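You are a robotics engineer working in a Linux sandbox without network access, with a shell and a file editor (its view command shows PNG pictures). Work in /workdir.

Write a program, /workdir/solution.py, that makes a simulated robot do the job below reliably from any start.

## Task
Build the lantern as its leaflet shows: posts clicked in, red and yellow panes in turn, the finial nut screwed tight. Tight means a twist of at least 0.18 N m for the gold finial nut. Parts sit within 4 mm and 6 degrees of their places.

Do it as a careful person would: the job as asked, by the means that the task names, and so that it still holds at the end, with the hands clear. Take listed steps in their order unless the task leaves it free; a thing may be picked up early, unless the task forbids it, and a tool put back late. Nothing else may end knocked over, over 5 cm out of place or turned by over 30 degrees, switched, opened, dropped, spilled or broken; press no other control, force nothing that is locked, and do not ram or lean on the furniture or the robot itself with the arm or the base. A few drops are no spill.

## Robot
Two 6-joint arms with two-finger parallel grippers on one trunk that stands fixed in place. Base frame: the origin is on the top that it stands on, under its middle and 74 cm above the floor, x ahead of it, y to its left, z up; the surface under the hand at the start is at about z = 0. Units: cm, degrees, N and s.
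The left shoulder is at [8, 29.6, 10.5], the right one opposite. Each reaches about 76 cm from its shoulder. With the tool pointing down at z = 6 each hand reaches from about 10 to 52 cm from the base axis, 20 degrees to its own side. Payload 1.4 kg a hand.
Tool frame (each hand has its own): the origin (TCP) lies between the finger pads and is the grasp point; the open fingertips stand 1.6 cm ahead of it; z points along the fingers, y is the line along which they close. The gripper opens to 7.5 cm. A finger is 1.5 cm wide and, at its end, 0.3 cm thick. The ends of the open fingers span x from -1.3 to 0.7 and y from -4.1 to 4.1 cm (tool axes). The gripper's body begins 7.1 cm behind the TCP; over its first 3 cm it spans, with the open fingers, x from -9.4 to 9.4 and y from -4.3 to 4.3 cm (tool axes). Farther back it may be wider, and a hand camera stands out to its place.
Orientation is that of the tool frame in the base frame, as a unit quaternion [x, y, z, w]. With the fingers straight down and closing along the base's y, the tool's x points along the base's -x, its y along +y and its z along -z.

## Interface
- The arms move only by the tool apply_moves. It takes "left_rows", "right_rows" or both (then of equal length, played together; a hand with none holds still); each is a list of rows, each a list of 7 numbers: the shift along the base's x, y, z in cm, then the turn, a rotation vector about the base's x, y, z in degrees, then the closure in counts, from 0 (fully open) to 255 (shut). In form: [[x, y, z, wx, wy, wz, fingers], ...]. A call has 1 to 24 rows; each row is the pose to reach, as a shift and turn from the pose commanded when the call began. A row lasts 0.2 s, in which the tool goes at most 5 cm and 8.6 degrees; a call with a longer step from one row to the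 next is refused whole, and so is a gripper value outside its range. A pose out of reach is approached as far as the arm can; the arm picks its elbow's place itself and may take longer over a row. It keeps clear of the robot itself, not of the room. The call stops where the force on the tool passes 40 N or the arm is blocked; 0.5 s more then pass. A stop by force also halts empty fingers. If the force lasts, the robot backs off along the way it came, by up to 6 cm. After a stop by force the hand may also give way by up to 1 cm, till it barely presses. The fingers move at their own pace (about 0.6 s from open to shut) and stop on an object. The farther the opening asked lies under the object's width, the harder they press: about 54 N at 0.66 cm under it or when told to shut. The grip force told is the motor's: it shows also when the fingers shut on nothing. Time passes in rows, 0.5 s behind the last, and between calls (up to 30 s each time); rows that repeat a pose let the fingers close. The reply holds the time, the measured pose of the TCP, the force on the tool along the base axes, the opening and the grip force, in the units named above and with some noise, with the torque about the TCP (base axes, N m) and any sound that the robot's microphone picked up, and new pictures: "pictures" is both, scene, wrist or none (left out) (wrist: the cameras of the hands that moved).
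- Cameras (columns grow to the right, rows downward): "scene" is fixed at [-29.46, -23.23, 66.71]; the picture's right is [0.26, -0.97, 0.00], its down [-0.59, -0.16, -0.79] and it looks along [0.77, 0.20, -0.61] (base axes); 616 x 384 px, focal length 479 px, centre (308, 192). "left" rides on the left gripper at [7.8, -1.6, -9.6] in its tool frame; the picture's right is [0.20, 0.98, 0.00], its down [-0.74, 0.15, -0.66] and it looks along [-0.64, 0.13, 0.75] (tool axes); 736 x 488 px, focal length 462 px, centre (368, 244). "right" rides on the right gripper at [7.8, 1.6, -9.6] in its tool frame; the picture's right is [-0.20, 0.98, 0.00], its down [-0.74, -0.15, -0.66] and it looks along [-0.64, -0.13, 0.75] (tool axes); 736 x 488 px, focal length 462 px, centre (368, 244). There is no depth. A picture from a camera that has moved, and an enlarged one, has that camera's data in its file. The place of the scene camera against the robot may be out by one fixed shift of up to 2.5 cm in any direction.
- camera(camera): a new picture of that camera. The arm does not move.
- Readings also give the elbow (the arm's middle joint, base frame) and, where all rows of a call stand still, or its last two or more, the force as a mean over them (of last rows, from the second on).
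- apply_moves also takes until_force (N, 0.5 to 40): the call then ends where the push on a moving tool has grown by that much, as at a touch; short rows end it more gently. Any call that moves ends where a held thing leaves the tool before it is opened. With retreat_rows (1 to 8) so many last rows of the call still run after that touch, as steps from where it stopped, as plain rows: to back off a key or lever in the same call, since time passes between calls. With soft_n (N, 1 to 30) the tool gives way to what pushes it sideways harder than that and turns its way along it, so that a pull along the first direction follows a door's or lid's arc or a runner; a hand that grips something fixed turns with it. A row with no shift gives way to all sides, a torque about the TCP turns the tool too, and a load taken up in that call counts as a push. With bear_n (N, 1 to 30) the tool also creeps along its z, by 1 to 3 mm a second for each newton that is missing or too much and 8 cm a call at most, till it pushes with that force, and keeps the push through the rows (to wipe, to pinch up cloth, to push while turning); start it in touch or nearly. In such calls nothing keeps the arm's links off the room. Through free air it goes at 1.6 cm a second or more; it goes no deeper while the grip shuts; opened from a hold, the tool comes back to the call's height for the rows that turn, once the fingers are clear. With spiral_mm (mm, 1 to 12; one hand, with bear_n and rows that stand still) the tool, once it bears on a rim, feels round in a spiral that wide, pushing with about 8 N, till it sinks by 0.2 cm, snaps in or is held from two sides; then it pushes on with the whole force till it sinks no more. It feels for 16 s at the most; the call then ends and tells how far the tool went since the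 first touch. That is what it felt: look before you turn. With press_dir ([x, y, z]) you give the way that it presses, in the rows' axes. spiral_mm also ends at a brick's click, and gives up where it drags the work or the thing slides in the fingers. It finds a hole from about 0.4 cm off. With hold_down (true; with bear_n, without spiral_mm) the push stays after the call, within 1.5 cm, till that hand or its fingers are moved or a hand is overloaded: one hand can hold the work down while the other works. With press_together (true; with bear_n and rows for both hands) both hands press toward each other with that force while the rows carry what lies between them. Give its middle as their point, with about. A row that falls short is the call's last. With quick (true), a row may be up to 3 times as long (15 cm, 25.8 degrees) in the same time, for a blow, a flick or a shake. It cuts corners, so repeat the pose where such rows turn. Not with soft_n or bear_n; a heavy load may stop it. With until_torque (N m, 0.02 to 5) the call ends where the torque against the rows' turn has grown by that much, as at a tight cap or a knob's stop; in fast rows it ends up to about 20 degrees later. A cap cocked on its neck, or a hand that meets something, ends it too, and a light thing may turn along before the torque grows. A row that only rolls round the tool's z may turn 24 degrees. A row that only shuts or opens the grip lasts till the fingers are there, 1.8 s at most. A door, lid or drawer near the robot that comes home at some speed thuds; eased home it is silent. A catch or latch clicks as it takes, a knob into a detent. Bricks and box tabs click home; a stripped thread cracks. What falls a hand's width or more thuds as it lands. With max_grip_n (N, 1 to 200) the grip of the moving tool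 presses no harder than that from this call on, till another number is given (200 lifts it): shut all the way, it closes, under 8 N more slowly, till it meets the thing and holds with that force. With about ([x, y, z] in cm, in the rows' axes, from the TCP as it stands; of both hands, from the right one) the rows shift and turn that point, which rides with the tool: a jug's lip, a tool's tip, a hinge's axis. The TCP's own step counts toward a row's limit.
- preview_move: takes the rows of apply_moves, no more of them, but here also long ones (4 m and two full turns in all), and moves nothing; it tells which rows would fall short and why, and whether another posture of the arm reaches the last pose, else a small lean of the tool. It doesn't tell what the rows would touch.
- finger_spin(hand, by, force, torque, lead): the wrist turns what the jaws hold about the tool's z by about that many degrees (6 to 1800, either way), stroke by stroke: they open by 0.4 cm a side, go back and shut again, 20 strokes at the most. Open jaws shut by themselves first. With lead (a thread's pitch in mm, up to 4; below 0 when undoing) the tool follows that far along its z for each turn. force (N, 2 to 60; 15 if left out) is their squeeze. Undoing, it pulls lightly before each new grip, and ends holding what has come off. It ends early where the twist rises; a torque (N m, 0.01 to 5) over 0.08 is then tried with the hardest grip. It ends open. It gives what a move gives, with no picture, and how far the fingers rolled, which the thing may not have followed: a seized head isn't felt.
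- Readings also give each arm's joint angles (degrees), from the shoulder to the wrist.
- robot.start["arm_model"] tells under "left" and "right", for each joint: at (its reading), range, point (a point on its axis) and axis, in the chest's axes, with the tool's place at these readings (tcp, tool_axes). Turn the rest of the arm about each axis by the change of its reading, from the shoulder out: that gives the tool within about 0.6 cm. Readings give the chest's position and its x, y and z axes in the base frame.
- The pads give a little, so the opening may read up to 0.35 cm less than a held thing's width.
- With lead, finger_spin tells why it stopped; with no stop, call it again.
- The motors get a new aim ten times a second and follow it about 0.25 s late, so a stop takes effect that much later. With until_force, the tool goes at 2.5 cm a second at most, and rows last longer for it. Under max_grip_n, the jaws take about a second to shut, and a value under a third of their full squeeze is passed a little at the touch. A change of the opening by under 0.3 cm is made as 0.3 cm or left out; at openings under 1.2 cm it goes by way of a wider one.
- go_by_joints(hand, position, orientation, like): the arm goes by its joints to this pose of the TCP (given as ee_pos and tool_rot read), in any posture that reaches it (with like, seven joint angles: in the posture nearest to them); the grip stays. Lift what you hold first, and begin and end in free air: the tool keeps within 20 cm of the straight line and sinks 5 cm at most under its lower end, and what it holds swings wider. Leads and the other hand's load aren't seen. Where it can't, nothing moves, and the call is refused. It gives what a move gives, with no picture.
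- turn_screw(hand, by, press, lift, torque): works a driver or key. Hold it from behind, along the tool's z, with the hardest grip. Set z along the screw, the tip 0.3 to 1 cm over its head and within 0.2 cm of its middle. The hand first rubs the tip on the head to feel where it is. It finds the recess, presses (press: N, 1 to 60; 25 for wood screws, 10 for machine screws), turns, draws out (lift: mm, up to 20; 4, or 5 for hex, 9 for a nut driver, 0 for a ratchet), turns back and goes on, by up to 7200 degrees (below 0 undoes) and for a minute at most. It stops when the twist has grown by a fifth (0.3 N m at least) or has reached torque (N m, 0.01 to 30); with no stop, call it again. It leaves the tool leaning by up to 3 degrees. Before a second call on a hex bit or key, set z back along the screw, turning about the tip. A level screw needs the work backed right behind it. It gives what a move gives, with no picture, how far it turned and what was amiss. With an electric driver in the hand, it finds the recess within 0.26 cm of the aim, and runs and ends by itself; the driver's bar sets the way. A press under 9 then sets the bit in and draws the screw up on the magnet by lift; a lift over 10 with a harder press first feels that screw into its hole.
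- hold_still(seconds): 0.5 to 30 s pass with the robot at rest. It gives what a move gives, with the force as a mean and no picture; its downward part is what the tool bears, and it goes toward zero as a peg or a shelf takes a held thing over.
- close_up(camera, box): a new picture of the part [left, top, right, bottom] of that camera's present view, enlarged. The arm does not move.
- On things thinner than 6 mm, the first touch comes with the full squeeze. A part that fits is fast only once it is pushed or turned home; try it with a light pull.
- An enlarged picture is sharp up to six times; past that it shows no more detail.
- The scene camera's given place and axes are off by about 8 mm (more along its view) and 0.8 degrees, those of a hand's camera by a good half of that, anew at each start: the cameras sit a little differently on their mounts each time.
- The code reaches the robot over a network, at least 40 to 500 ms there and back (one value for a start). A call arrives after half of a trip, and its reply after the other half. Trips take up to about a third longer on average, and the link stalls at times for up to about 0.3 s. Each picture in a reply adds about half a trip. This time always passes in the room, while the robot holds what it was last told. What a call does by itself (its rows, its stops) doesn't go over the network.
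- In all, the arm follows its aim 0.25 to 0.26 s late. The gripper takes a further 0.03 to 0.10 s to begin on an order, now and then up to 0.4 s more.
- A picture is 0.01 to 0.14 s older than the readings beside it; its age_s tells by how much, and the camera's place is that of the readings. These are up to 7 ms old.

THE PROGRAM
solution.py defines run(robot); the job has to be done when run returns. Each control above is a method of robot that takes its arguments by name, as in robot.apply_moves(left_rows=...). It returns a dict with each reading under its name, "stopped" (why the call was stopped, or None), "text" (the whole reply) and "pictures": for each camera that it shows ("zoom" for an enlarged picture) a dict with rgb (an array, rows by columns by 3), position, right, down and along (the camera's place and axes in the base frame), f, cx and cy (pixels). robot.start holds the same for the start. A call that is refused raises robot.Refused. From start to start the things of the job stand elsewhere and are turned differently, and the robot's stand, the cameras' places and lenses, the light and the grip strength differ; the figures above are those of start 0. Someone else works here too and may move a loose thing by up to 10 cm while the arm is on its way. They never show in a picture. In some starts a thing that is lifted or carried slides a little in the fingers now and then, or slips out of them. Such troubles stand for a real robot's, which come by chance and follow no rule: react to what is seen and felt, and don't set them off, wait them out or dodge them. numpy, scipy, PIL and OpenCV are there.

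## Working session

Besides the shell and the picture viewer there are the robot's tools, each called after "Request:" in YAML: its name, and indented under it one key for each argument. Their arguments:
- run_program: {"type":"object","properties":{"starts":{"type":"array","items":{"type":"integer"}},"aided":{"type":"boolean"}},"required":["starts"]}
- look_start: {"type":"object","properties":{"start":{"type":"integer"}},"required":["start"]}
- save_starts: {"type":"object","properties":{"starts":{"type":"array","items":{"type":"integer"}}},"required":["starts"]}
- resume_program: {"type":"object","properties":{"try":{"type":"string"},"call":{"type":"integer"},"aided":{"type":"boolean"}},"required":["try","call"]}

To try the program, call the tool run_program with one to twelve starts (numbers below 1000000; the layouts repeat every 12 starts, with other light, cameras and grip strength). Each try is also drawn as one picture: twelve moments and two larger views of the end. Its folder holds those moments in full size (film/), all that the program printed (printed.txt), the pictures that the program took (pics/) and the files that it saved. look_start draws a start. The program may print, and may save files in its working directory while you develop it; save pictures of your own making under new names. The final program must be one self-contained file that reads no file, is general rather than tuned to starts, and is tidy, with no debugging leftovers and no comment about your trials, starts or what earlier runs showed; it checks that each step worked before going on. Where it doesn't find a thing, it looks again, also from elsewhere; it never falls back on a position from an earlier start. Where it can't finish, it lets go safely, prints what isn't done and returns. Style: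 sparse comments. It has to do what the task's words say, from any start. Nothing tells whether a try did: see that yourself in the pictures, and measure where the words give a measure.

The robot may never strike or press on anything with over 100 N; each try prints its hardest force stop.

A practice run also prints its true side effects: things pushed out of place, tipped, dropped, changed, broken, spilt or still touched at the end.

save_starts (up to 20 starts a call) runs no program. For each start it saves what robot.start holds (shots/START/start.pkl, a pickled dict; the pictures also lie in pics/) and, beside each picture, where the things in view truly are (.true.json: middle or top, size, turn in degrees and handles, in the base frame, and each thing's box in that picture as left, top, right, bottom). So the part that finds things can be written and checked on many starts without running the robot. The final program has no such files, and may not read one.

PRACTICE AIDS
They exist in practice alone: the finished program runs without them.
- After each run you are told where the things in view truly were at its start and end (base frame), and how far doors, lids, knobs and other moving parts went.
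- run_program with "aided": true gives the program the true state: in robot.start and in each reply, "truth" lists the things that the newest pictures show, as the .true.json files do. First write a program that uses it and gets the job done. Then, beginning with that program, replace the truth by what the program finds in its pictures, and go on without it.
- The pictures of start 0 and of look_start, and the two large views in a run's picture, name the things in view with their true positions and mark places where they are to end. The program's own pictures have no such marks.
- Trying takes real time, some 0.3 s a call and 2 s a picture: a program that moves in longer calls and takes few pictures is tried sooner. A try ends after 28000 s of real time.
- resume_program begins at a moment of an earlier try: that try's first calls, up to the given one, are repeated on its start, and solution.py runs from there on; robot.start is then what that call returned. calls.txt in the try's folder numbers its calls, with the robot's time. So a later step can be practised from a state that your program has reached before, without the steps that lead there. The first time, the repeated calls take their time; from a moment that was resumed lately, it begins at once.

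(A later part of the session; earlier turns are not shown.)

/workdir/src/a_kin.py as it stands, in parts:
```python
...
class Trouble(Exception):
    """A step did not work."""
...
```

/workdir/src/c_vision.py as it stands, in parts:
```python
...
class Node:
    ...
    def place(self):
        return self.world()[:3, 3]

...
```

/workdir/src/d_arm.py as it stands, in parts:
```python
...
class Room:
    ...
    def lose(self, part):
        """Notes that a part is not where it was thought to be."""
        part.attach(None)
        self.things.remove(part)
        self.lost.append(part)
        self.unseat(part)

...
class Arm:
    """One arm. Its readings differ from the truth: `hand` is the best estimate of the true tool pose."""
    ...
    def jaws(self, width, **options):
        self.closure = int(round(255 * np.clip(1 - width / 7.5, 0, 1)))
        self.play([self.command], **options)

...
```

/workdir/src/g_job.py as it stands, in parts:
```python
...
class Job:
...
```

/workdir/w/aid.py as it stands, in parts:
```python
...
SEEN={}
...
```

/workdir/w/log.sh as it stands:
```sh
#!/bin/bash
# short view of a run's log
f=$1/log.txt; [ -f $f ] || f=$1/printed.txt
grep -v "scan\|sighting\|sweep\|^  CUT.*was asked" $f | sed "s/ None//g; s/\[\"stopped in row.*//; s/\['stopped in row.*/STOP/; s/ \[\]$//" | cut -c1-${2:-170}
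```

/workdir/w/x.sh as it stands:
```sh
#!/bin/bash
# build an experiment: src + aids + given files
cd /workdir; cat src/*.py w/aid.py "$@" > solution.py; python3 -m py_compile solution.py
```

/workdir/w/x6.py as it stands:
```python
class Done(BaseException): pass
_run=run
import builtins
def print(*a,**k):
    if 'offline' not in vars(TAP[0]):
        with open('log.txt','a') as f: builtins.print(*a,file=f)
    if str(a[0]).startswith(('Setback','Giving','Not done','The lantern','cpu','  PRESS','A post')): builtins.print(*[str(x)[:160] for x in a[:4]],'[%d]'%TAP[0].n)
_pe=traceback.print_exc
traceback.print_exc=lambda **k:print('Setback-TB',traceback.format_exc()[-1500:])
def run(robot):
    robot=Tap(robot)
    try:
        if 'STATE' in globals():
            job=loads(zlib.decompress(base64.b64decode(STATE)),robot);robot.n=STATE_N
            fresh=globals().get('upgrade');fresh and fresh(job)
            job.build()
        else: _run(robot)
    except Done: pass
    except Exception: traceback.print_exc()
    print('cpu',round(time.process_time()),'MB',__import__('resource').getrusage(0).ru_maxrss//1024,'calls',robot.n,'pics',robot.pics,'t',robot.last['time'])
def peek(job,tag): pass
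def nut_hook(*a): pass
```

```bash
cd /workdir; for f in $(grep -l "slipped out" runs/0[3-5][0-9]_start*/log.txt); do echo $f; grep -B3 "slipped out" $f | grep -v "^--" | sed 's/cam \[.*F \[/F [/; s/\["[a-z]* joints.*stopped/ stopped/' | cut -c1-170 | grep -v "^Setback" | tail -3; grep "slipped out" $f; done 2>/dev/null | head -100
```

```text
runs/033_start133/log.txt
  [693] fix nut: 0.98:118 all 0.98:118 palm(0.6,0.0) nut(0.5,0.6)
  [695] closed left lag [0.8 1.8 0. ] F [-1.5  0.5  1.7] tq [0.   0.01 0.  ] w 2.52 []
  CUT left 697 q [-44.  14.  93.  25.  -9.  -7.] tcp [38.93 -3.51 14.12] F [ 0.5 -0.6 -0.5]  stopped in row 5 (left hand): the held thing left the tool; the commanded pos
Setback: the nut slipped out of the fingers
runs/033_start139/log.txt
  [696] fix nut: 0.96:114 all 0.96:114 palm(1.2,0.0) nut(0.5,1.0)
  [698] closed right lag [0.4 0.1 0.5] F [0.6 0.3 0.1] tq [ 0.    0.01 -0.01] w 2.7 []
  CUT right 700 q [ 23. -28. 124.  37. -16.  38.] tcp [ 33.76 -20.    17.7 ] F [ 1.3 -1.3  0.3]  stopped in row 6 (right hand): the held thing left the tool; the commande
Setback: the nut slipped out of the fingers
runs/033_start140/log.txt
  [653] fix nut: 0.90:119 all 0.90:119 palm(1.1,0.0) nut(1.0,4.7)
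  [657] closed left lag [ 2.2 -1.  -1. ] F [ 0.3 -0.1  0. ] tq [0.05 0.   0.01] w 2.62 []
  CUT left 659 q [-51.  26.  71.  58.   8. -11.] tcp [35.66 -5.6  14.04] F [ 0.8  0.  -0.1]  stopped in row 4 (left hand): the held thing left the tool; the commanded pos
Setback: the nut slipped out of the fingers
runs/034_start133/log.txt
  [127] lifted: 0.88:139 all 0.88:139 nut(0.6,0.7)
  in hand lifted [ 0.38 -0.    2.17] [ 0.33 -0.03  2.15] 0.7 w 2.52 z 4.9
  CUT right 128 q [54. 16. 81. 40.  2. -8.] tcp [33.32  9.56 19.42] F [ 0.8 -0.3 -0.3]  stopped in row 6 (right hand): the held thing left the tool; the commanded pose is
Setback the nut slipped out of the fingers
runs/035_start206/log.txt
  CUT left 102 q [ -45.   -4.  119.   55.  -25. -107.] tcp [20.08  1.29 11.72] F [ 1.  -0.9  0.7]  stopped in row 14 (left hand): the held thing left the tool; the comman
  [102] lower -0.1 at [ 0.   -0.17  4.62] left lag [0. 0. 0.] F [ 1.  -0.9  0.7] tq [ 0.    0.01 -0.02] w 2.22 ['stopped in row 14 (left hand): the held thing left the to
  CUT left 103 q [ -45.   -4.  102.   74.  -22. -107.] tcp [20.27  2.04 18.54] F [-2.8  3.  -9.1] ["left joints allow a turn about the tool's z of: [240.0, -10.0]"]
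Setback: the ring slipped out of the fingers
runs/036_start0/log.txt
  CUT left 204 q [-51.   2.  81.  89.  -2.  -2.] tcp [21.73  9.49 21.22] F [-1.6  3.9 -9.9] ['left hand out of reach, approached as far as the arm can: row 15 (row 15: jo
  CUT left 210 q [-35.  -6.  97.  71.  -5.   3.] tcp [27.46 13.33 17.9 ] F [-0.5  0.9 -0.2]  stopped in row 17 (left hand): the held thing left the tool; the commanded po
Setback: the post slipped out of the fingers
runs/037_start221/log.txt
  [560] fix nut: 0.80:100 all 0.80:100 palm(1.3,0.1) nut(1.3,0.1)
  [564] closed left lag [ 0.3 -0.7  1.1] F [ 4.4 -1.8  1. ] tq [0.02 0.06 0.  ] w 2.7 []
  CUT left 566 q [-55. -10. 111.  16.   0.  -2.] tcp [29.95 -3.71 20.86] F [ 0.1 -0.8 -0.9]  stopped in row 12 (left hand): the held thing left the tool; the commanded po
Setback: the nut slipped out of the fingers
runs/039_start0/log.txt
  [382] touch [ 0.07 -0.09  0.78] left lag [ 1.3 -1.9  3. ] F [-0.8 -0.6  1.5] tq [ 0.12 -0.04  0.03] w 2.7 []
  [383] closed left lag [ 0.9 -1.6  3.2] F [-1.6 -0.9  4.7] tq [-0.03  0.02  0.06] w 1.12 []
  CUT left 384 q [-88. -24. 143.  62.   1.  58.] tcp [10.17 17.13  3.83] F [ 0.6  0.6 -1.4]  stopped in row 3 (left hand): the held thing left the tool; the commanded pos
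Setback: the post slipped out of the fingers
runs/039_start9/log.txt
  [90] fix ring: 1.00:129 all 1.00:129 palm(0.9,0.3) ring(0.5,0.0)
  [93] closed left lag [1.  0.1 3.4] F [-0.2 -1.  -0.4] tq [0.02 0.   0.06] w 3.93 []
  CUT left 95 q [-47.   1. 106.  69. -38. -33.] tcp [15.77  4.04 15.36] F [-0.6  1.8 -1.1]  stopped in row 6 (left hand): the held thing left the tool; the commanded pose
Setback: the ring slipped out of the fingers
runs/044_start320/log.txt
  [604] fix nut: 0.84:99 all 0.84:99 palm(0.7,0.0) nut(0.5,2.3)
  [606] closed left lag [-1.3 -0.6 -0.1] F [ 2.2 -1.   0.3] tq [-0.05  0.03 -0.01] w 2.69 []
  CUT left 607 q [-23.  22. 100.  25.   8. -13.] tcp [48.86 12.43  5.14] F [ 0.1  0.3 -0.6]  stopped in row 5 (left hand): the held thing left the tool; the commanded pos
Setback: the nut slipped out of the fingers
runs/044_start324/log.txt
  [354] fix pane rack: 1.00:26 all 0.99:397 palm(1.3,0.1) pane rack(0.5,0.1)
  [356] closed left lag [2.9 0.4 1.7] F [0.5 0.7 1.8] tq [ 0.01  0.08 -0.01] w 0.32 []
  CUT left 359 q [-28.  17.  99.  13.  26. -19.] tcp [52.98 11.52 12.74] F [-0.3  0.   0. ]  stopped in row 3 (left hand): the held thing left the tool; the commanded pos
Setback: the red slipped out of the fingers
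runs/045_start333/log.txt
  [57] fix ring: 0.97:171 all 0.97:171 palm(0.8,0.1) ring(0.4,0.0)
  [59] closed right lag [2.3 0.9 1.3] F [1.3 0.8 2. ] tq [-0.05 -0.07  0.03] w 4.03 []
  CUT right 61 q [57. 20. 79. 81. 45. 77.] tcp [12.3   8.69 21.42] F [-0.8  0.2 -1. ]  stopped in row 7 (right hand): the held thing left the tool; the commanded pose is 
Setback: the ring slipped out of the fingers
runs/046_start338/log.txt
  [408] fix pane rack: 1.00:77 all 0.97:158 palm(0.6,0.2) pane rack(0.3,0.1)
  [410] closed right lag [-0.9  0.3  0.3] F [-2.3  0.5  0.1] tq [-0.02 -0.01  0.  ] w 0.33 []
  CUT right 412 q [  2. -28. 102.  83.  -6.  92.] tcp [ 27.   -27.33  23.69] F [1.4 0.4 0.3]  stopped in row 6 (right hand): the held thing left the tool; the commanded p
Setback: the yellow slipped out of the fingers
runs/046_start340/log.txt
  miss [0.07 0.19] None None
  [90] lower 10.9 at [ 0.17 -0.03 10.95] right lag [0.6 1.  0.2] F [0.3 0.6 1.1] tq [-0.02  0.04 -0.04] w 3.94 []
  CUT right 91 q [ 22. -13. 128.  60.  26. 101.] tcp [ 23.55 -11.12  10.88] F [-0.5  0.5  1.3]  stopped in row 14 (right hand): the held thing left the tool; the commande
Setback: the ring slipped out of the fingers
runs/052_start352/log.txt
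  [639] fix base: 0.00:0/0.21:53 all 0.59:206 | 0.00:1/0.33:24 all 0.64:110 palm(2.3,0.4) palm(3.0,0.2) nut(0.9,0.3) base(0.2,0.1)
  CUT right 656 q [ 26. -10. 105.  79. -34. -76.] tcp [ 32.22 -31.68  21.59] F [ 0.1  0.9 -0.8]  stopped in row 3 (right hand): the held thing left the tool; the commande
Setback: the nut slipped out of the fingers
runs/052_start353/log.txt
  [55] fix ring: 1.00:156 all 1.00:156 palm(0.4,0.1) ring(0.2,0.0)
  [58] closed right lag [0.2 0.2 0. ] F [-4.6 -2.4  0.1] tq [ 0.05 -0.03 -0.02] w 3.98 []
  CUT right 60 q [ 25.  37.  61.  52.  25. 106.] tcp [49.66  1.89 15.7 ] F [-6.6 -2.  -2.6]  stopped in row 4 (right hand): the held thing left the tool; the commanded po
Setback: the ring slipped out of the fingers
runs/056_start361/log.txt
  [795] touch [-0.03  0.14 -0.21] left lag [-2.4  4.2  3.1] F [ 0.1 -0.2  8.8] tq [ 0.17  0.13 -0.04] w 4.62 []
  [796] closed left lag [-1.3  3.7  2.9] F [-6.3  6.6  4.8] tq [ 0.11 -0.04  0.03] w 2.52 []
  CUT left 798 q [-51.  37.  59.  43.  -2.  -6.] tcp [ 41.04 -10.87  13.01] F [-0.6  0.  -0.5]  stopped in row 4 (left hand): the held thing left the tool; the commanded 
Setback: the nut slipped out of the fingers
runs/058_start369/log.txt
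  [588] fix nut: 0.89:82 all 0.89:82 palm(1.7,0.1) nut(1.6,1.7)
  [592] closed right lag [ 0.1 -0.8 -0.4] F [-1.4 -0.8  0.4] tq [ 0.05 -0.05  0.01] w 2.92 []
  CUT right 593 q [ 33.  51.  54.  43.  19. -22.] tcp [51.83  6.26  5.01] F [-1.4 -0.9  0. ]  stopped in row 5 (right hand): the held thing left the tool; the commanded p
Setback: the nut slipped out of the fingers
runs/059_start378/log.txt
  [596] fix roof: 0.88:215 all 0.88:215 palm(0.5,0.0) roof(0.3,0.1)
  [600] closed right lag [-1.1  0.5  2. ] F [3.1 0.4 3.1] tq [-0.02  0.12  0.03] w 3.71 []
  CUT right 602 q [ 26.  17.  75.  59.   6. -10.] tcp [43.32 -9.96 17.62] F [ 0.3  0.  -0.1]  stopped in row 5 (right hand): the held thing left the tool; the commanded p
Setback: the roof slipped out of the fingers
```

```bash
cd /workdir; cat > w/x16.py <<'E'
# drops as the real ones come: a few rows into the first travel
_rng=np.random.default_rng(int(time.time()*1000)%100000)
COUNT=Counter();WHEN={'post':(int(_rng.integers(1,7)),),'red':(int(_rng.integers(1,4)),),'yellow':(int(_rng.integers(1,4)),),'roof':(1,),'nut':(int(_rng.integers(1,4)),)};ARMED=[None]
_take=Job.take
def take(self,part,plan):
    _take(self,part,plan);COUNT[part.kind]+=1
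    ARMED[0]=int(_rng.integers(3,11)) if COUNT[part.kind] in WHEN.get(part.kind,()) else None
Job.take=take
_play=Arm.play
def play(self,poses,**o):
    if ARMED[0] is not None and self.held and traceback.extract_stack()[-2].name=='travel':
        u,ARMED[0]=ARMED[0],None;poses=list(poses);_play(self,poses[:u])
        part,self.held=self.held,None;print('DROP',part.kind,part.place.round(1));self.room.lose(part);SEEN.clear();self.jaws(self.span+1.5);self.robot.hold_still(seconds=1.5)
        raise Trouble('test drop '+part.kind)
    return _play(self,poses,**o)
Arm.play=play
E
w/x.sh w/x6.py w/x16.py
```

```text
(no output)
```

Request:
run_program:
  starts: [0,4,7,9,11,25,26,28]
  aided: true

```text
start 0: the program ran to its end; ended at 6858 s after 2955 calls; force stops 0; side effects: none; picture: runs/060_start0/film.png
truly, at the start (base frame, cm): lantern base middle [36.1, -14.3, 7.2], turned 63.0 degrees; red lantern pane middle [54.3, -3.2, 5.1], turned 3.0 degrees; yellow lantern pane middle [62.9, -2.8, 5.1], turned 3.0 degrees; red lantern pane middle [62.5, 4.7, 5.1], turned 3.0 degrees; yellow lantern pane middle [53.9, 4.2, 5.1], turned 3.0 degrees; red lantern pane middle [53.6, 11.7, 5.1], turned 3.0 degrees; yellow lantern pane middle [62.2, 12.2, 5.1], turned 3.0 degrees; ring light middle [19.6, 14.4, 2.2], turned -33.0 degrees; lantern roof middle [35.4, 17.9, 1.9], turned 0.0 degrees; lantern post middle [10.4, -12.5, 5.3], turned 1.0 degrees; lantern post middle [17.4, -12.4, 5.3], turned 1.0 degrees; lantern post middle [10.3, -5.5, 5.3], turned 1.0 degrees; lantern post middle [17.3, -5.4, 5.3], turned 1.0 degrees; lantern post middle [10.2, 1.5, 5.3], turned 1.0 degrees; lantern post middle [17.2, 1.6, 5.3], turned 1.0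 degrees; gold finial nut middle [33.0, 5.2, 1.3], turned -111.0 degrees
truly, at the end (base frame, cm): lantern base middle [36.1, -14.3, 7.2], turned 63.0 degrees; red lantern pane middle [36.5, -20.3, 5.7], turned 3.0 degrees; yellow lantern pane middle [41.7, -17.1, 5.7], turned -117.0 degrees; red lantern pane middle [41.4, -10.9, 5.7], turned -58.0 degrees; yellow lantern pane middle [30.7, -17.7, 5.7], turned -57.0 degrees; red lantern pane middle [30.4, -11.3, 5.7], turned -117.0 degrees; yellow lantern pane middle [35.8, -7.8, 5.7], turned 3.0 degrees; ring light middle [36.1, -14.2, 4.8], turned 10.0 degrees; lantern roof middle [37.7, 7.1, 3.3], turned -1.0 degrees; lantern post middle [28.9, -14.6, 5.9], turned 3.0 degrees; lantern post middle [39.5, -7.9, 5.9], turned -28.0 degrees; lantern post middle [32.8, -20.7, 5.9], turned -28.0 degrees; lantern post middle [32.3, -8.2, 5.9], turned 9.0 degrees; lantern post middle [40.0, -20.3, 5.9], turned -67.0 degrees; lantern post middle [43.3, -13.9, 5.9], turned -48.0 degrees; lantern leaflet middle [36.0, 37.1, 13.3], turned 0.0 degrees
Setback: the ring is not seen where it was [54]
Setback: test drop post [188]
Setback: test drop red [423]
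Setback: test drop yellow [909]
Setback: test drop roof [1119]
Setback: no roof is to be seen [1277]
Setback: no roof is to be seen [1430]
Setback: no roof is to be seen [1586]
Setback: no roof is to be seen [1737]
Setback: no roof is to be seen [1890]
Setback: no roof is to be seen [2042]
Setback: no roof is to be seen [2192]
Setback: no roof is to be seen [2346]
Setback: no roof is to be seen [2503]
Setback: no roof is to be seen [2654]
Setback: no roof is to be seen [2802]
Giving up: too many setbacks [2955]
Not done: roof, nut [2955]
cpu 1010 MB 534 [2955]

start 4: the program ran to its end; ended at 7397 s after 3129 calls; force stops 0; side effects: none; picture: runs/060_start4/film.png
truly, at the start (base frame, cm): lantern base middle [23.4, -10.6, 7.2], turned 94.0 degrees; red lantern pane middle [29.9, -33.0, 5.1], turned -89.0 degrees; yellow lantern pane middle [30.0, -41.6, 5.1], turned -89.0 degrees; red lantern pane middle [37.5, -41.5, 5.1], turned -89.0 degrees; yellow lantern pane middle [37.4, -32.9, 5.1], turned -89.0 degrees; red lantern pane middle [44.9, -32.8, 5.1], turned -89.0 degrees; yellow lantern pane middle [45.0, -41.4, 5.1], turned -89.0 degrees; ring light middle [49.8, 14.5, 2.2], turned -154.0 degrees; lantern roof middle [47.8, -15.4, 1.9], turned -100.0 degrees; lantern post middle [26.4, 20.6, 5.3], turned -91.0 degrees; lantern post middle [26.3, 13.6, 5.3], turned -91.0 degrees; lantern post middle [33.4, 20.4, 5.3], turned -91.0 degrees; lantern post middle [33.3, 13.4, 5.3], turned -91.0 degrees; lantern post middle [40.4, 20.3, 5.3], turned -91.0 degrees; lantern post middle [40.3, 13.3, 5.3], turned -91.0 degrees; gold finial nut middle [44.3, 2.8, 1.3], turned 176.0 degrees
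truly, at the end (base frame, cm): lantern base middle [23.4, -10.6, 7.2], turned 94.0 degrees; red lantern pane middle [17.0, -11.0, 5.7], turned 94.0 degrees; yellow lantern pane middle [19.9, -5.4, 5.7], turned 35.0 degrees; red lantern pane middle [27.0, -15.7, 5.7], turned -146.0 degrees; yellow lantern pane middle [20.6, -16.4, 5.7], turned -26.0 degrees; red lantern pane middle [26.2, -5.0, 5.7], turned -26.0 degrees; yellow lantern pane middle [29.6, -10.1, 5.7], turned 94.0 degrees; ring light middle [23.4, -10.4, 4.8], turned 131.0 degrees; lantern roof middle [49.3, 2.6, 3.4], turned -116.0 degrees; lantern post middle [29.4, -6.5, 5.9], turned -137.0 degrees; lantern post middle [17.5, -14.6, 5.9], turned -113.0 degrees; lantern post middle [16.9, -7.4, 5.9], turned -147.0 degrees; lantern post middle [22.9, -3.4, 5.9], turned -81.0 degrees; lantern post middle [29.9, -13.7, 5.9], turned -137.0 degrees; lantern post middle [23.9, -17.7, 5.9], turned -66.0 degrees; fork carton middle [31.0, 29.4, 2.8], turned -90.0 degrees
Setback: the ring is not seen where it was [59]
Setback: test drop post [261]
Setback: test drop red [505]
Setback: test drop yellow [968]
Setback: test drop roof [1238]
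Setback: no roof is to be seen [1400]
Setback: no roof is to be seen [1560]
Setback: no roof is to be seen [1716]
Setback: no roof is to be seen [1872]
Setback: no roof is to be seen [2029]
Setback: no roof is to be seen [2183]
Setback: no roof is to be seen [2339]
Setback: no roof is to be seen [2497]
Setback: no roof is to be seen [2657]
Setback: no roof is to be seen [2814]
Setback: no roof is to be seen [2969]
Giving up: too many setbacks [3129]
Not done: roof, nut [3129]
cpu 975 MB 533 [3129]

start 7: the program ran to its end; ended at 5661 s after 2887 calls; force stops 1, the hardest at 46 N; side effects: none; picture: runs/060_start7/film.png
truly, at the start (base frame, cm): lantern base middle [32.0, -11.0, 7.2], turned -90.0 degrees; red lantern pane middle [36.1, -26.1, 5.1], turned -102.0 degrees; yellow lantern pane middle [34.3, -34.5, 5.1], turned -102.0 degrees; red lantern pane middle [41.7, -36.1, 5.1], turned -102.0 degrees; yellow lantern pane middle [43.5, -27.7, 5.1], turned -102.0 degrees; red lantern pane middle [50.8, -29.3, 5.1], turned -102.0 degrees; yellow lantern pane middle [49.0, -37.7, 5.1], turned -102.0 degrees; ring light middle [16.7, -4.5, 2.2], turned 152.0 degrees; lantern roof middle [50.7, -10.6, 1.9], turned -90.0 degrees; lantern post middle [29.2, 22.1, 5.3], turned -108.0 degrees; lantern post middle [27.0, 15.5, 5.3], turned -108.0 degrees; lantern post middle [35.8, 19.9, 5.3], turned -108.0 degrees; lantern post middle [33.6, 13.3, 5.3], turned -108.0 degrees; lantern post middle [42.5, 17.7, 5.3], turned -108.0 degrees; lantern post middle [40.2, 11.1, 5.3], turned -108.0 degrees; gold finial nut middle [54.6, 17.9, 1.3], turned -147.0 degrees
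truly, at the end (base frame, cm): lantern base middle [31.3, -10.8, 7.2], turned -94.0 degrees; lantern roof middle [31.4, -10.9, 11.6], turned -154.0 degrees; gold finial nut middle [31.4, -10.8, 15.3], turned 163.0 degrees; fork carton middle [31.0, 34.4, 2.8], turned -90.0 degrees; short gold divider middle [31.0, 38.4, 1.8], turned 0.0 degrees; pane holder middle [41.7, -33.0, 1.0], turned -98.0 degrees; divider holder middle [38.5, 37.7, 0.7], turned -90.0 degrees; long gold divider middle [38.5, 41.9, 1.8], turned 0.0 degrees; post holder middle [34.7, 16.6, 1.0], turned -108.0 degrees; short gold divider middle [46.0, 34.9, 1.8], turned 0.0 degrees; short gold divider middle [46.0, 38.4, 1.8], turned 0.0 degrees
Setback: test drop post [173]
Setback: test drop red [533]
Setback: the red does not sit right [1404]
Setback: test drop yellow [2213]
Setback: no yellow is to be seen [2439]
Setback: test drop roof [2616]
Setback: test drop nut [2683]
The lantern is built. [2887]
cpu 1270 MB 525 [2887]

start 9: the program ran to its end; ended at 2300 s after 1323 calls; force stops 1, the hardest at 44 N; side effects: none; picture: runs/060_start9/film.png
truly, at the start (base frame, cm): lantern base middle [20.9, -9.4, 7.2], turned -140.0 degrees; red lantern pane middle [23.7, -27.6, 5.1], turned -95.0 degrees; yellow lantern pane middle [23.0, -36.2, 5.1], turned -95.0 degrees; red lantern pane middle [30.5, -36.8, 5.1], turned -95.0 degrees; yellow lantern pane middle [31.2, -28.2, 5.1], turned -95.0 degrees; red lantern pane middle [38.6, -28.8, 5.1], turned -95.0 degrees; yellow lantern pane middle [37.9, -37.4, 5.1], turned -95.0 degrees; ring light middle [14.3, 9.7, 2.2], turned -109.0 degrees; lantern roof middle [46.7, -11.1, 1.9], turned -95.0 degrees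; lantern post middle [28.2, 25.3, 5.3], turned -104.0 degrees; lantern post middle [26.5, 18.5, 5.3], turned -104.0 degrees; lantern post middle [35.0, 23.6, 5.3], turned -104.0 degrees; lantern post middle [33.3, 16.8, 5.3], turned -104.0 degrees; lantern post middle [41.8, 22.0, 5.3], turned -104.0 degrees; lantern post middle [40.1, 15.2, 5.3], turned -104.0 degrees; gold finial nut middle [51.4, 4.1, 1.3], turned -100.0 degrees
truly, at the end (base frame, cm): lantern base middle [21.1, -9.1, 7.2], turned -142.0 degrees; yellow lantern pane middle [17.2, -4.2, 5.7], turned 38.0 degrees; red lantern pane middle [23.4, -3.3, 5.7], turned 158.0 degrees; lantern roof middle [21.1, -9.1, 11.6], turned -82.0 degrees; lantern post middle [20.0, -1.9, 5.9], turned -123.0 degrees; lantern post middle [26.7, -4.6, 5.9], turned -152.0 degrees; lantern post middle [14.4, -6.4, 5.9], turned 177.0 degrees; gold finial nut middle [21.1, -9.1, 15.3], turned 32.0 degrees; fork carton middle [26.0, 34.4, 2.8], turned -90.0 degrees; pane holder middle [30.8, -32.5, 1.0], turned -95.0 degrees; short gold divider middle [26.0, 38.4, 1.8], turned 0.0 degrees; post holder middle [34.2, 20.2, 1.0], turned -103.0 degrees; divider holder middle [33.5, 37.7, 0.7], turned -90.0 degrees; long gold divider middle [33.5, 41.9, 1.8], turned 0.0 degrees; short gold divider middle [41.0, 34.9, 1.8], turned 0.0 degrees; short gold divider middle [41.0, 38.4, 1.8], turned 0.0 degrees
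Setback: test drop post [92]
Setback: test drop red [516]
Setback: test drop yellow [768]
Setback: test drop roof [1003]
Setback: test drop nut [1068]
The lantern is built. [1323]
cpu 390 MB 524 [1323]

start 11: the program ran to its end; ended at 6221 s after 3104 calls; force stops 0; side effects: lamp pane on the floor; picture: runs/060_start11/film.png
truly, at the start (base frame, cm): lantern base middle [36.0, -7.0, 7.2], turned -14.0 degrees; red lantern pane middle [52.5, -5.3, 5.1], turned -3.0 degrees; yellow lantern pane middle [61.1, -5.8, 5.1], turned -3.0 degrees; red lantern pane middle [61.5, 1.7, 5.1], turned -3.0 degrees; yellow lantern pane middle [52.9, 2.2, 5.1], turned -3.0 degrees; red lantern pane middle [53.4, 9.7, 5.1], turned -3.0 degrees; yellow lantern pane middle [61.9, 9.2, 5.1], turned -3.0 degrees; ring light middle [3.1, 14.7, 2.2], turned 36.0 degrees; lantern roof middle [34.2, 16.7, 1.9], turned -1.0 degrees; lantern post middle [13.0, 0.5, 5.3], turned 4.0 degrees; lantern post middle [20.0, 0.9, 5.3], turned 4.0 degrees; lantern post middle [12.5, 7.5, 5.3], turned 4.0 degrees; lantern post middle [19.5, 7.9, 5.3], turned 4.0 degrees; lantern post middle [12.0, 14.5, 5.3], turned 4.0 degrees; lantern post middle [19.0, 14.9, 5.3], turned 4.0 degrees; gold finial nut middle [16.2, -10.0, 1.3], turned 152.0 degrees
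truly, at the end (base frame, cm): lantern base middle [34.9, -6.1, 7.2], turned -6.0 degrees; red lantern pane middle [29.7, -2.4, 5.7], turned 54.0 degrees; yellow lantern pane middle [31.7, -48.5, -73.8], turned 14.0 degrees; red lantern pane middle [40.4, -3.8, 5.7], turned -66.0 degrees; yellow lantern pane middle [39.9, -9.8, 5.7], turned 54.0 degrees; red lantern pane middle [34.2, -12.1, 5.7], turned -6.0 degrees; yellow lantern pane middle [29.2, -8.7, 5.7], turned -67.0 degrees; ring light middle [34.9, -6.2, 4.8], turned -82.0 degrees; lantern roof middle [34.0, 16.8, 1.9], turned -1.0 degrees; lantern post middle [27.7, -5.4, 5.9], turned 66.0 degrees; lantern post middle [42.1, -6.9, 5.9], turned -26.0 degrees; lantern post middle [32.0, 0.4, 5.9], turned -25.0 degrees; lantern post middle [39.2, -0.3, 5.9], turned -16.0 degrees; lantern post middle [37.8, -12.7, 5.9], turned 74.0 degrees; lantern post middle [30.6, -11.9, 5.9], turned -30.0 degrees; gold finial nut middle [17.3, -10.4, 1.2], turned 98.0 degrees
Setback: test drop post [295]
Setback: test drop red [449]
Setback: the hand was stopped at the red [641]
Setback: the hand was stopped at the red [744]
Setback: the red does not go in [1105]
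Setback: the red is not seen where it was [1162]
Setback: test drop yellow [1487]
Setback: the yellow slipped out of the fingers [1609]
Setback: the red does not go in [1868]
Setback: the yellow slipped out of the fingers [1884]
Setback: no yellow is to be seen [2045]
Setback: no yellow is to be seen [2197]
Setback: no yellow is to be seen [2345]
Setback: no yellow is to be seen [2494]
Setback: no yellow is to be seen [2649]
Setback: no yellow is to be seen [2801]
Setback: no yellow is to be seen [2955]
Giving up: too many setbacks [3104]
Not done: yellow, roof, nut [3104]
cpu 845 MB 515 [3104]

start 25: the program ran to its end; ended at 2956 s after 1661 calls; force stops 0; side effects: none; picture: runs/060_start25/film.png
truly, at the start (base frame, cm): lantern base middle [19.8, -12.8, 7.2], turned 66.0 degrees; red lantern pane middle [28.9, -31.3, 5.1], turned -103.0 degrees; yellow lantern pane middle [26.9, -39.6, 5.1], turned -103.0 degrees; red lantern pane middle [34.2, -41.4, 5.1], turned -103.0 degrees; yellow lantern pane middle [36.2, -33.0, 5.1], turned -103.0 degrees; red lantern pane middle [43.5, -34.7, 5.1], turned -103.0 degrees; yellow lantern pane middle [41.5, -43.1, 5.1], turned -103.0 degrees; ring light middle [44.8, 6.5, 2.2], turned -24.0 degrees; lantern roof middle [47.3, -14.6, 1.9], turned -97.0 degrees; lantern post middle [18.2, 20.0, 5.3], turned -82.0 degrees; lantern post middle [19.2, 13.1, 5.3], turned -82.0 degrees; lantern post middle [25.1, 21.0, 5.3], turned -82.0 degrees; lantern post middle [26.1, 14.0, 5.3], turned -82.0 degrees; lantern post middle [32.1, 21.9, 5.3], turned -82.0 degrees; lantern post middle [33.0, 15.0, 5.3], turned -82.0 degrees; gold finial nut middle [14.4, 3.2, 1.3], turned 147.0 degrees
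truly, at the end (base frame, cm): lantern base middle [19.3, -12.5, 7.2], turned 65.0 degrees; red lantern pane middle [13.9, -9.9, 5.7], turned -115.0 degrees; red lantern pane middle [24.5, -9.0, 5.7], turned -56.0 degrees; yellow lantern pane middle [18.9, -6.3, 5.7], turned -175.0 degrees; lantern roof middle [19.4, -12.5, 11.6], turned -115.0 degrees; lantern post middle [26.5, -12.0, 5.9], turned -105.0 degrees; lantern post middle [15.2, -6.6, 5.9], turned -164.0 degrees; lantern post middle [12.2, -13.1, 5.9], turned 165.0 degrees; lantern post middle [22.4, -6.0, 5.9], turned -98.0 degrees; gold finial nut middle [19.3, -12.5, 15.3], turned 170.0 degrees; fork carton middle [26.0, 29.4, 2.8], turned -90.0 degrees; divider holder middle [33.5, 32.7, 0.7], turned -90.0 degrees; pane holder middle [35.2, -37.2, 1.0], turned -103.0 degrees; post holder middle [25.6, 17.5, 1.0], turned -82.0 degrees; long red box middle [26.5, 58.4, 1.7], turned -90.0 degrees; long red lid middle [44.0, 58.4, 3.2], turned -90.0 degrees
Setback: test drop post [188]
Setback: test drop red [491]
Setback: the red is not seen where it was [715]
Setback: the red is not seen where it was [748]
Setback: the red is not seen where it was [782]
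Setback: the red is not seen where it was [871]
Setback: test drop yellow [1089]
Setback: test drop roof [1380]
Setback: test drop nut [1465]
The lantern is built. [1661]
cpu 440 MB 532 [1661]

start 26: the program ran to its end; ended at 2978 s after 1529 calls; force stops 0; side effects: none; picture: runs/060_start26/film.png
truly, at the start (base frame, cm): lantern base middle [20.2, -7.9, 7.2], turned -54.0 degrees; red lantern pane middle [25.9, -26.9, 5.1], turned -97.0 degrees; yellow lantern pane middle [24.8, -35.5, 5.1], turned -97.0 degrees; red lantern pane middle [32.3, -36.4, 5.1], turned -97.0 degrees; yellow lantern pane middle [33.3, -27.8, 5.1], turned -97.0 degrees; red lantern pane middle [40.8, -28.7, 5.1], turned -97.0 degrees; yellow lantern pane middle [39.7, -37.3, 5.1], turned -97.0 degrees; ring light middle [19.0, 13.1, 2.2], turned 45.0 degrees; lantern roof middle [42.7, -7.0, 1.9], turned -86.0 degrees; lantern post middle [29.5, 26.8, 5.3], turned -100.0 degrees; lantern post middle [28.3, 19.9, 5.3], turned -100.0 degrees; lantern post middle [36.4, 25.6, 5.3], turned -100.0 degrees; lantern post middle [35.2, 18.7, 5.3], turned -100.0 degrees; lantern post middle [43.3, 24.4, 5.3], turned -100.0 degrees; lantern post middle [42.1, 17.5, 5.3], turned -100.0 degrees; gold finial nut middle [4.4, 12.1, 1.3], turned -74.0 degrees
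truly, at the end (base frame, cm): lantern base middle [20.3, -7.6, 7.2], turned -55.0 degrees; yellow lantern pane middle [25.9, -10.3, 5.7], turned 65.0 degrees; red lantern pane middle [14.6, -5.0, 5.7], turned 65.0 degrees; yellow lantern pane middle [19.7, -1.7, 5.7], turned -175.0 degrees; lantern roof middle [20.4, -7.7, 11.6], turned -115.0 degrees; lantern post middle [13.1, -8.3, 5.9], turned -176.0 degrees; lantern post middle [27.4, -7.0, 5.9], turned -126.0 degrees; lantern post middle [16.1, -1.7, 5.9], turned 165.0 degrees; lantern post middle [24.4, -13.5, 5.9], turned -105.0 degrees; gold finial nut middle [20.3, -7.6, 15.3], turned 94.0 degrees; fork carton middle [21.0, 34.4, 2.8], turned -90.0 degrees; pane holder middle [32.8, -32.1, 1.0], turned -97.0 degrees; short gold divider middle [21.0, 38.4, 1.8], turned 0.0 degrees; short gold divider middle [36.0, 34.9, 1.8], turned 0.0 degrees; divider holder middle [28.5, 37.7, 0.7], turned -90.0 degrees; long gold divider middle [28.5, 41.9, 1.8], turned 0.0 degrees
Setback: test drop post [233]
Setback: test drop red [458]
Setback: test drop yellow [703]
Setback: test drop roof [979]
Setback: the roof does not sit right [1036]
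Setback: test drop nut [1106]
Setback: no nut is to be seen [1263]
Setback: the hand was stopped near the nut [1323]
The lantern is built. [1529]
cpu 372 MB 274 [1529]

start 28: the program ran to its end; ended at 2521 s after 1445 calls; force stops 0; side effects: none; picture: runs/060_start28/film.png
truly, at the start (base frame, cm): lantern base middle [23.4, -10.6, 7.2], turned 94.0 degrees; red lantern pane middle [29.9, -33.0, 5.1], turned -89.0 degrees; yellow lantern pane middle [30.0, -41.6, 5.1], turned -89.0 degrees; red lantern pane middle [37.5, -41.5, 5.1], turned -89.0 degrees; yellow lantern pane middle [37.4, -32.9, 5.1], turned -89.0 degrees; red lantern pane middle [44.9, -32.8, 5.1], turned -89.0 degrees; yellow lantern pane middle [45.0, -41.4, 5.1], turned -89.0 degrees; ring light middle [49.8, 14.5, 2.2], turned -154.0 degrees; lantern roof middle [47.8, -15.4, 1.9], turned -100.0 degrees; lantern post middle [26.4, 20.6, 5.3], turned -91.0 degrees; lantern post middle [26.3, 13.6, 5.3], turned -91.0 degrees; lantern post middle [33.4, 20.4, 5.3], turned -91.0 degrees; lantern post middle [33.3, 13.4, 5.3], turned -91.0 degrees; lantern post middle [40.4, 20.3, 5.3], turned -91.0 degrees; lantern post middle [40.3, 13.3, 5.3], turned -91.0 degrees; gold finial nut middle [44.3, 2.8, 1.3], turned 176.0 degrees
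truly, at the end (base frame, cm): lantern base middle [23.1, -10.8, 7.2], turned 94.0 degrees; red lantern pane middle [25.9, -5.2, 5.7], turned -26.0 degrees; yellow lantern pane middle [19.7, -5.7, 5.7], turned 34.0 degrees; lantern roof middle [23.1, -10.8, 11.6], turned -86.0 degrees; lantern post middle [16.7, -7.6, 5.9], turned -125.0 degrees; lantern post middle [22.6, -3.6, 5.9], turned -108.0 degrees; lantern post middle [29.1, -6.8, 5.9], turned -126.0 degrees; gold finial nut middle [23.1, -10.8, 15.3], turned -177.0 degrees; fork carton middle [31.0, 29.4, 2.8], turned -90.0 degrees; short gold divider middle [31.0, 33.4, 1.8], turned 0.0 degrees; long gold divider middle [38.5, 36.9, 1.8], turned 0.0 degrees; pane holder middle [37.4, -37.2, 1.0], turned -89.0 degrees; divider holder middle [38.5, 32.7, 0.7], turned -90.0 degrees; post holder middle [33.4, 16.9, 1.0], turned -91.0 degrees; short gold divider middle [46.0, 29.9, 1.8], turned 0.0 degrees; short gold divider middle [46.0, 33.4, 1.8], turned 0.0 degrees
Setback: test drop post [116]
Setback: test drop red [499]
Setback: test drop yellow [781]
Setback: test drop roof [1165]
Setback: the roof does not sit right [1217]
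The lantern is built. [1445]
cpu 383 MB 532 [1445]
```

```bash
cd /workdir; for s in 0 4; do w/log.sh runs/060_start$s 200 | grep "DROP roof" -A22 | cut -c1-200; done
```

```text
DROP roof [39.9  4.4 19.5]
Setback: test drop roof
  review base 0.78 [0.1 0.1] [0.6 1.  0.9 1.  0.9 0.7 0.9 0.8 0.7 0.9 0.8 0.6 0.9 1. ]
  review pane rack 0.95 [0.1 0.4] [1.]
  review post rack 0.86 [0.1 0.1] [0.9]
  review nut 0.02 [0.1 2.5] [0.]
  seat roof [ 36.79 -14.41   9.83] 0.05918663935422732
NOTFOUND roof [39.9  4.4 19.5] tilt 11 head -160 ([37.7, 7.1, 3.3], -1.0, 10)
  seat nut [ 36.8  -14.4   13.93] 0.10782017435064638
  heap nut [36.28 -8.09  1.75] [0.44 0.42 0.32]
  heap nut [38.7  -8.09  2.09] [0.35 0.28 0.28]
  heap nut [36.88 -8.57  3.25] [0.55 0.5  0.45]
  heap nut [37.87 -7.08  7.22] [0.37 0.36 0.26]
NOTFOUND nut [35.   6.9  1.6] tilt 100 head -113 ([33.1, 5.3, 1.3], -71.0, 90)
  seat roof [ 36.79 -14.41   9.83] 0.1085289399930722
NOTFOUND roof [39.9  4.4 19.5] tilt 11 head -160 ([37.7, 7.1, 3.3], -1.0, 10)
  seat nut [ 36.8  -14.4   13.93] 0.12965715159728475
  heap nut [ 41.25 -16.94   9.25] [0.48 0.44 0.44]
  heap nut [ 43.05 -15.97   8.75] [0.42 0.36 0.3 ]
NOTFOUND nut [35.   6.9  1.6] tilt 100 head -113 ([33.1, 5.3, 1.3], -71.0, 90)
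  seat roof [ 36.79 -14.41   9.83] 0.03311367580253579
NOTFOUND roof [39.9  4.4 19.5] tilt 11 head -160 ([37.7, 7.1, 3.3], -1.0, 10)
  seat nut [ 36.8  -14.4   13.93] 0.1966107568776256
DROP roof [47.5 -3.2 22.6]
Setback: test drop roof
  review base 0.77 [0.1 0.1] [0.7 1.  1.  1.  0.8 0.7 0.9 0.3 0.8 0.8 0.5 1.  1. ]
  review pane rack 0.94 [0.1 0.1] [1.]
  review post rack 0.77 [0.2 0.4] [0.8]
  review nut 0.04 [0.6 3. ] [0.]
  seat roof [ 23.43 -10.9    9.82] 0.033069054297525886
NOTFOUND roof [47.5 -3.2 22.6] tilt 28 head -147 ([49.3, 2.6, 3.4], -116.0, 11)
  seat nut [ 23.45 -10.9   13.92] 0.19285060298827225
  heap nut [30.21 -8.93  1.75] [0.28 0.22 0.17]
NOTFOUND nut [46.4  2.1  1.3] tilt 99 head 174 ([45.0, 3.4, 1.3], 89.0, 90)
  seat roof [ 23.43 -10.9    9.82] 0.048742226594219146
NOTFOUND roof [47.5 -3.2 22.6] tilt 28 head -147 ([49.3, 2.6, 3.4], -116.0, 11)
  seat nut [ 23.45 -10.9   13.92] 0.17273965184914442
  heap nut [39.94 32.68 10.75] [0.22 0.2  0.19]
  heap nut [49.61  1.67  2.29] [0.28 0.27 0.26]
NOTFOUND nut [46.4  2.1  1.3] tilt 99 head 174 ([45.0, 3.4, 1.3], 89.0, 90)
  seat roof [ 23.43 -10.9    9.82] 0.09221994598118917
NOTFOUND roof [47.5 -3.2 22.6] tilt 28 head -147 ([49.3, 2.6, 3.4], -116.0, 11)
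  seat nut [ 23.45 -10.9   13.92]
  heap nut [21.09 -4.93  1.76] [0.15 0.14 0.08]
  heap nut [ 19.59 -15.9    1.71] [0.21 0.19 0.15]
  heap nut [19.6  -5.89  8.25] [0.28 0.27 0.27]
```

View /workdir/runs/060_start4/film.png

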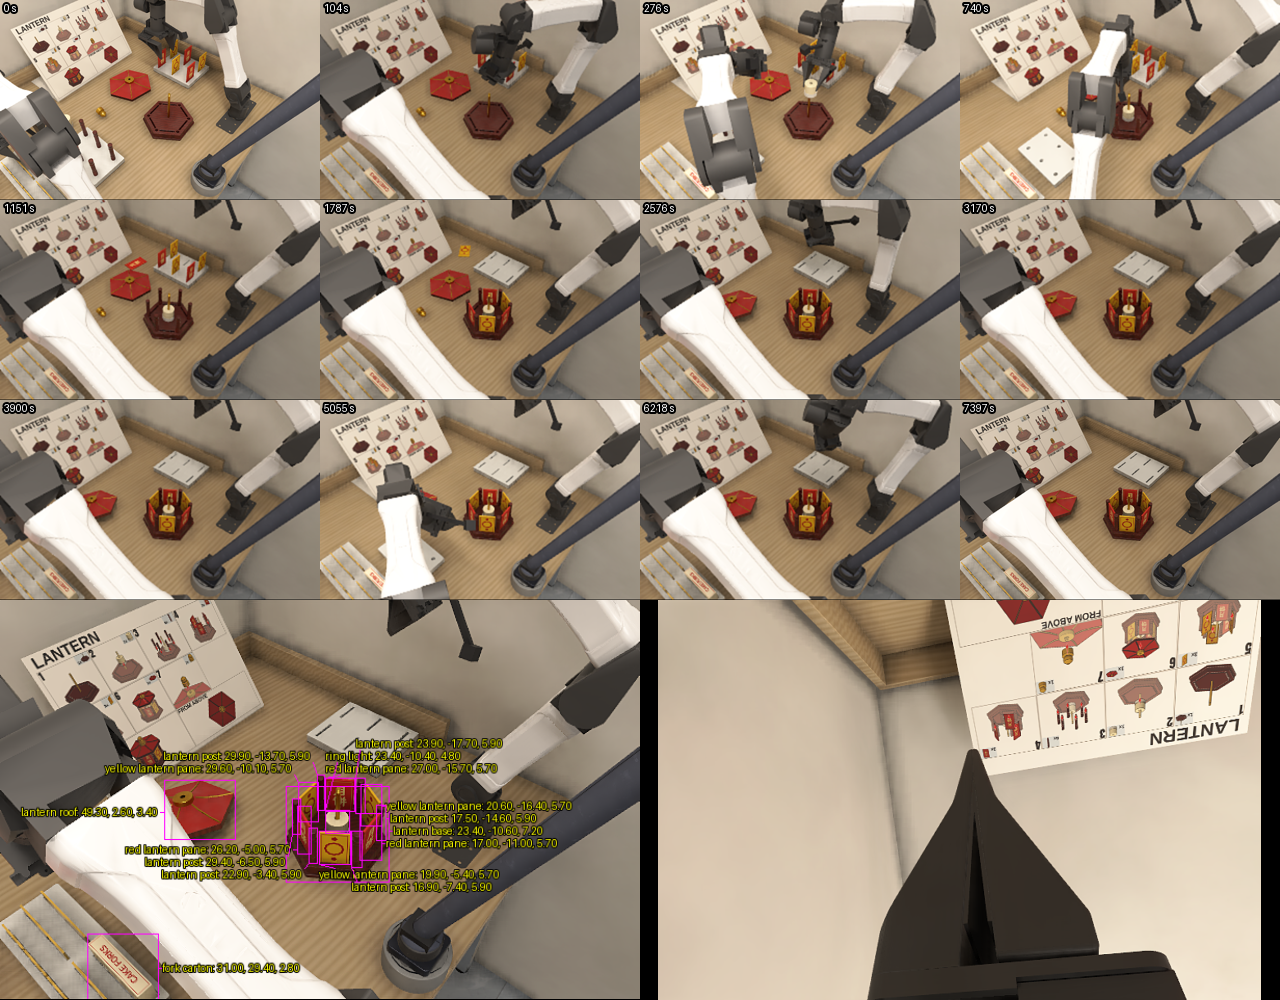

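```bash
cd /workdir; cat w/t65.py; grep -n "def keep_heap" -A8 w/aid.py; grep -n "def found_of" -A8 w/aid.py; cat w/log.sh; for s in 0 4; do grep "DROP roof" -A12 runs/060_start$s/log.txt | cut -c1-120; (cd runs/060_start$s; echo h1[123]*.pkl); done
```

```text
# loads a saved heap search
exec(open('w/lib.py').read())
def loadheap(run,n):
    sv,kind,place,S,seen=loads(open(f'{run}/h{n:04d}.pkl','rb').read(),None)
    P=sorted((f for f in glob.glob(run+'/pics/*.png') if '/000_' not in f),key=lambda f:int(f.split('/')[-1].split('_')[0]))
    for (pos,f,i),arm,q,T,oq in S:
        p=loadpng(P[i-1]);assert norm(p['position']-pos)<.05
        arm.put(q);arm.room.other(arm).put(oq);s=Shot(p,arm);s.camera.T=T;sv.shots.append(s)
    return sv,kind,place,seen
def crops(sv,place,things=(),h=70,n=6,z=3):
    ims=[]
    for s in sorted(sv.shots,key=lambda s:norm(s.camera.place-place)):
        uv,C=s.project([place])
        if s.shows(uv,C)[0] and len(ims)<n:
            im=cv2.resize(s.rgb.astype(np.uint8),None,fx=z,fy=z,interpolation=cv2.INTER_CUBIC)
            if things:
                for u in Outline(s,list(things),sv.room.things+[t for t in things if t not in sv.room.things]).uv: cv2.circle(im,tuple((u*z+1).round().astype(int)),1,(0,255,0),-1)
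            H=h*z;im=np.pad(im,((H,H),(H,H),(0,0)));u=(uv[0]*z).astype(int)+H;ims.append(im[u[1]-H:u[1]+H,u[0]-H:u[0]+H])
    while len(ims)%3: ims.append(0*ims[0])
    Image.fromarray(np.vstack([np.hstack(ims[k:k+3]) for k in range(0,len(ims),3)])).save('/tmp/m.png')
if __name__=='__main__':
    sv,kind,place,seen=loadheap('runs/036_start7',111);print(kind,place,seen,len(sv.shots))
    crops(sv,np.array([32,-12.6,4.5]))
109:def keep_heap(sv,kind,place):
110-    if not TAP or 'offline' in vars(TAP[0]): return
111-    shots,sv.shots=sv.shots,[]
112-    for a in sv.room.arms: a.reply=None
113-    open(f'h{TAP[0].n:04d}.pkl','wb').write(dumps((sv,kind,place,[(s.key,s.arm,s.q,s.camera.T,s.other_q) for s in shots],dict(SEEN))));sv.shots=shots
114-SEEN={}
115-def found_of(sv,thing):
116-    if not sv.begun: return
117-    ok=thing in sv.room.things;print('FOUND' if ok else 'SEATED' if thing not in sv.room.lost else 'NOTFOUND',thing.kind,apply(thing.T,[0,0,4.5*(thing.kind in('post','red','yellow'))]).round(1),'tilt',round(angle(thing.axis,UP)),'head',round(heading(thing.axis)),SEEN.get(thing.kind))
115:def found_of(sv,thing):
116-    if not sv.begun: return
117-    ok=thing in sv.room.things;print('FOUND' if ok else 'SEATED' if thing not in sv.room.lost else 'NOTFOUND',thing.kind,apply(thing.T,[0,0,4.5*(thing.kind in('post','red','yellow'))]).round(1),'tilt',round(angle(thing.axis,UP)),'head',round(heading(thing.axis)),SEEN.get(thing.kind))
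118-def _note(t):
119-    for x in t or []:
120-        if x['name'] in KINDS and KINDS[x['name']]!='base' and x['tilt']>4: SEEN[KINDS[x['name']]]=(x['centre'],x['yaw'],x['tilt'])
#!/bin/bash
# short view of a run's log
f=$1/log.txt; [ -f $f ] || f=$1/printed.txt
grep -v "scan\|sighting\|sweep\|^  CUT.*was asked" $f | sed "s/ None//g; s/\[\"stopped in row.*//; s/\['stopped in row.*/STOP/; s/ \[\]$//" | cut -c1-${2:-170}
DROP roof [39.9  4.4 19.5]
Setback: test drop roof
  sweep 856 [0.11 0.38 0.87]
  review base 0.78 [0.1 0.1] [0.6 1.  0.9 1.  0.9 0.7 0.9 0.8 0.7 0.9 0.8 0.6 0.9 1. ]
  review pane rack 0.95 [0.1 0.4] [1.]
  review post rack 0.86 [0.1 0.1] [0.9]
  review nut 0.02 [0.1 2.5] [0.]
  seat roof [ 36.79 -14.41   9.83] 0.05918663935422732
  scan roof [38.5  7.   0. ] [0.34]
NOTFOUND roof [39.9  4.4 19.5] tilt 11 head -160 ([37.7, 7.1, 3.3], -1.0, 10)
  seat nut [ 36.8  -14.4   13.93] 0.10782017435064638
  scan nut [ 44.5 -17.5   0. ] [0.4  0.35 0.31]
  scan nut [ 31.5 -21.5   0. ] [0.03 0.03 0.01]
h1152.pkl h1183.pkl h1215.pkl h1245.pkl h1277.pkl h1308.pkl h1339.pkl h1369.pkl h1399.pkl
DROP roof [47.5 -3.2 22.6]
Setback: test drop roof
  sweep 1307 [0.11 0.27 1.  ]
  review base 0.77 [0.1 0.1] [0.7 1.  1.  1.  0.8 0.7 0.9 0.3 0.8 0.8 0.5 1.  1. ]
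  review pane rack 0.94 [0.1 0.1] [1.]
  review post rack 0.77 [0.2 0.4] [0.8]
  review nut 0.04 [0.6 3. ] [0.]
  seat roof [ 23.43 -10.9    9.82] 0.033069054297525886
  scan roof [50.  2.  0.] [0.25]
NOTFOUND roof [47.5 -3.2 22.6] tilt 28 head -147 ([49.3, 2.6, 3.4], -116.0, 11)
  seat nut [ 23.45 -10.9   13.92] 0.19285060298827225
  scan nut [ 21.  -19.5   0. ] [0.23 0.21 0.2 ]
  scan nut [ 34.5 -13.5   0. ] [0.06 0.06 0.05]
h1271.pkl h1303.pkl h1336.pkl h1367.pkl
```

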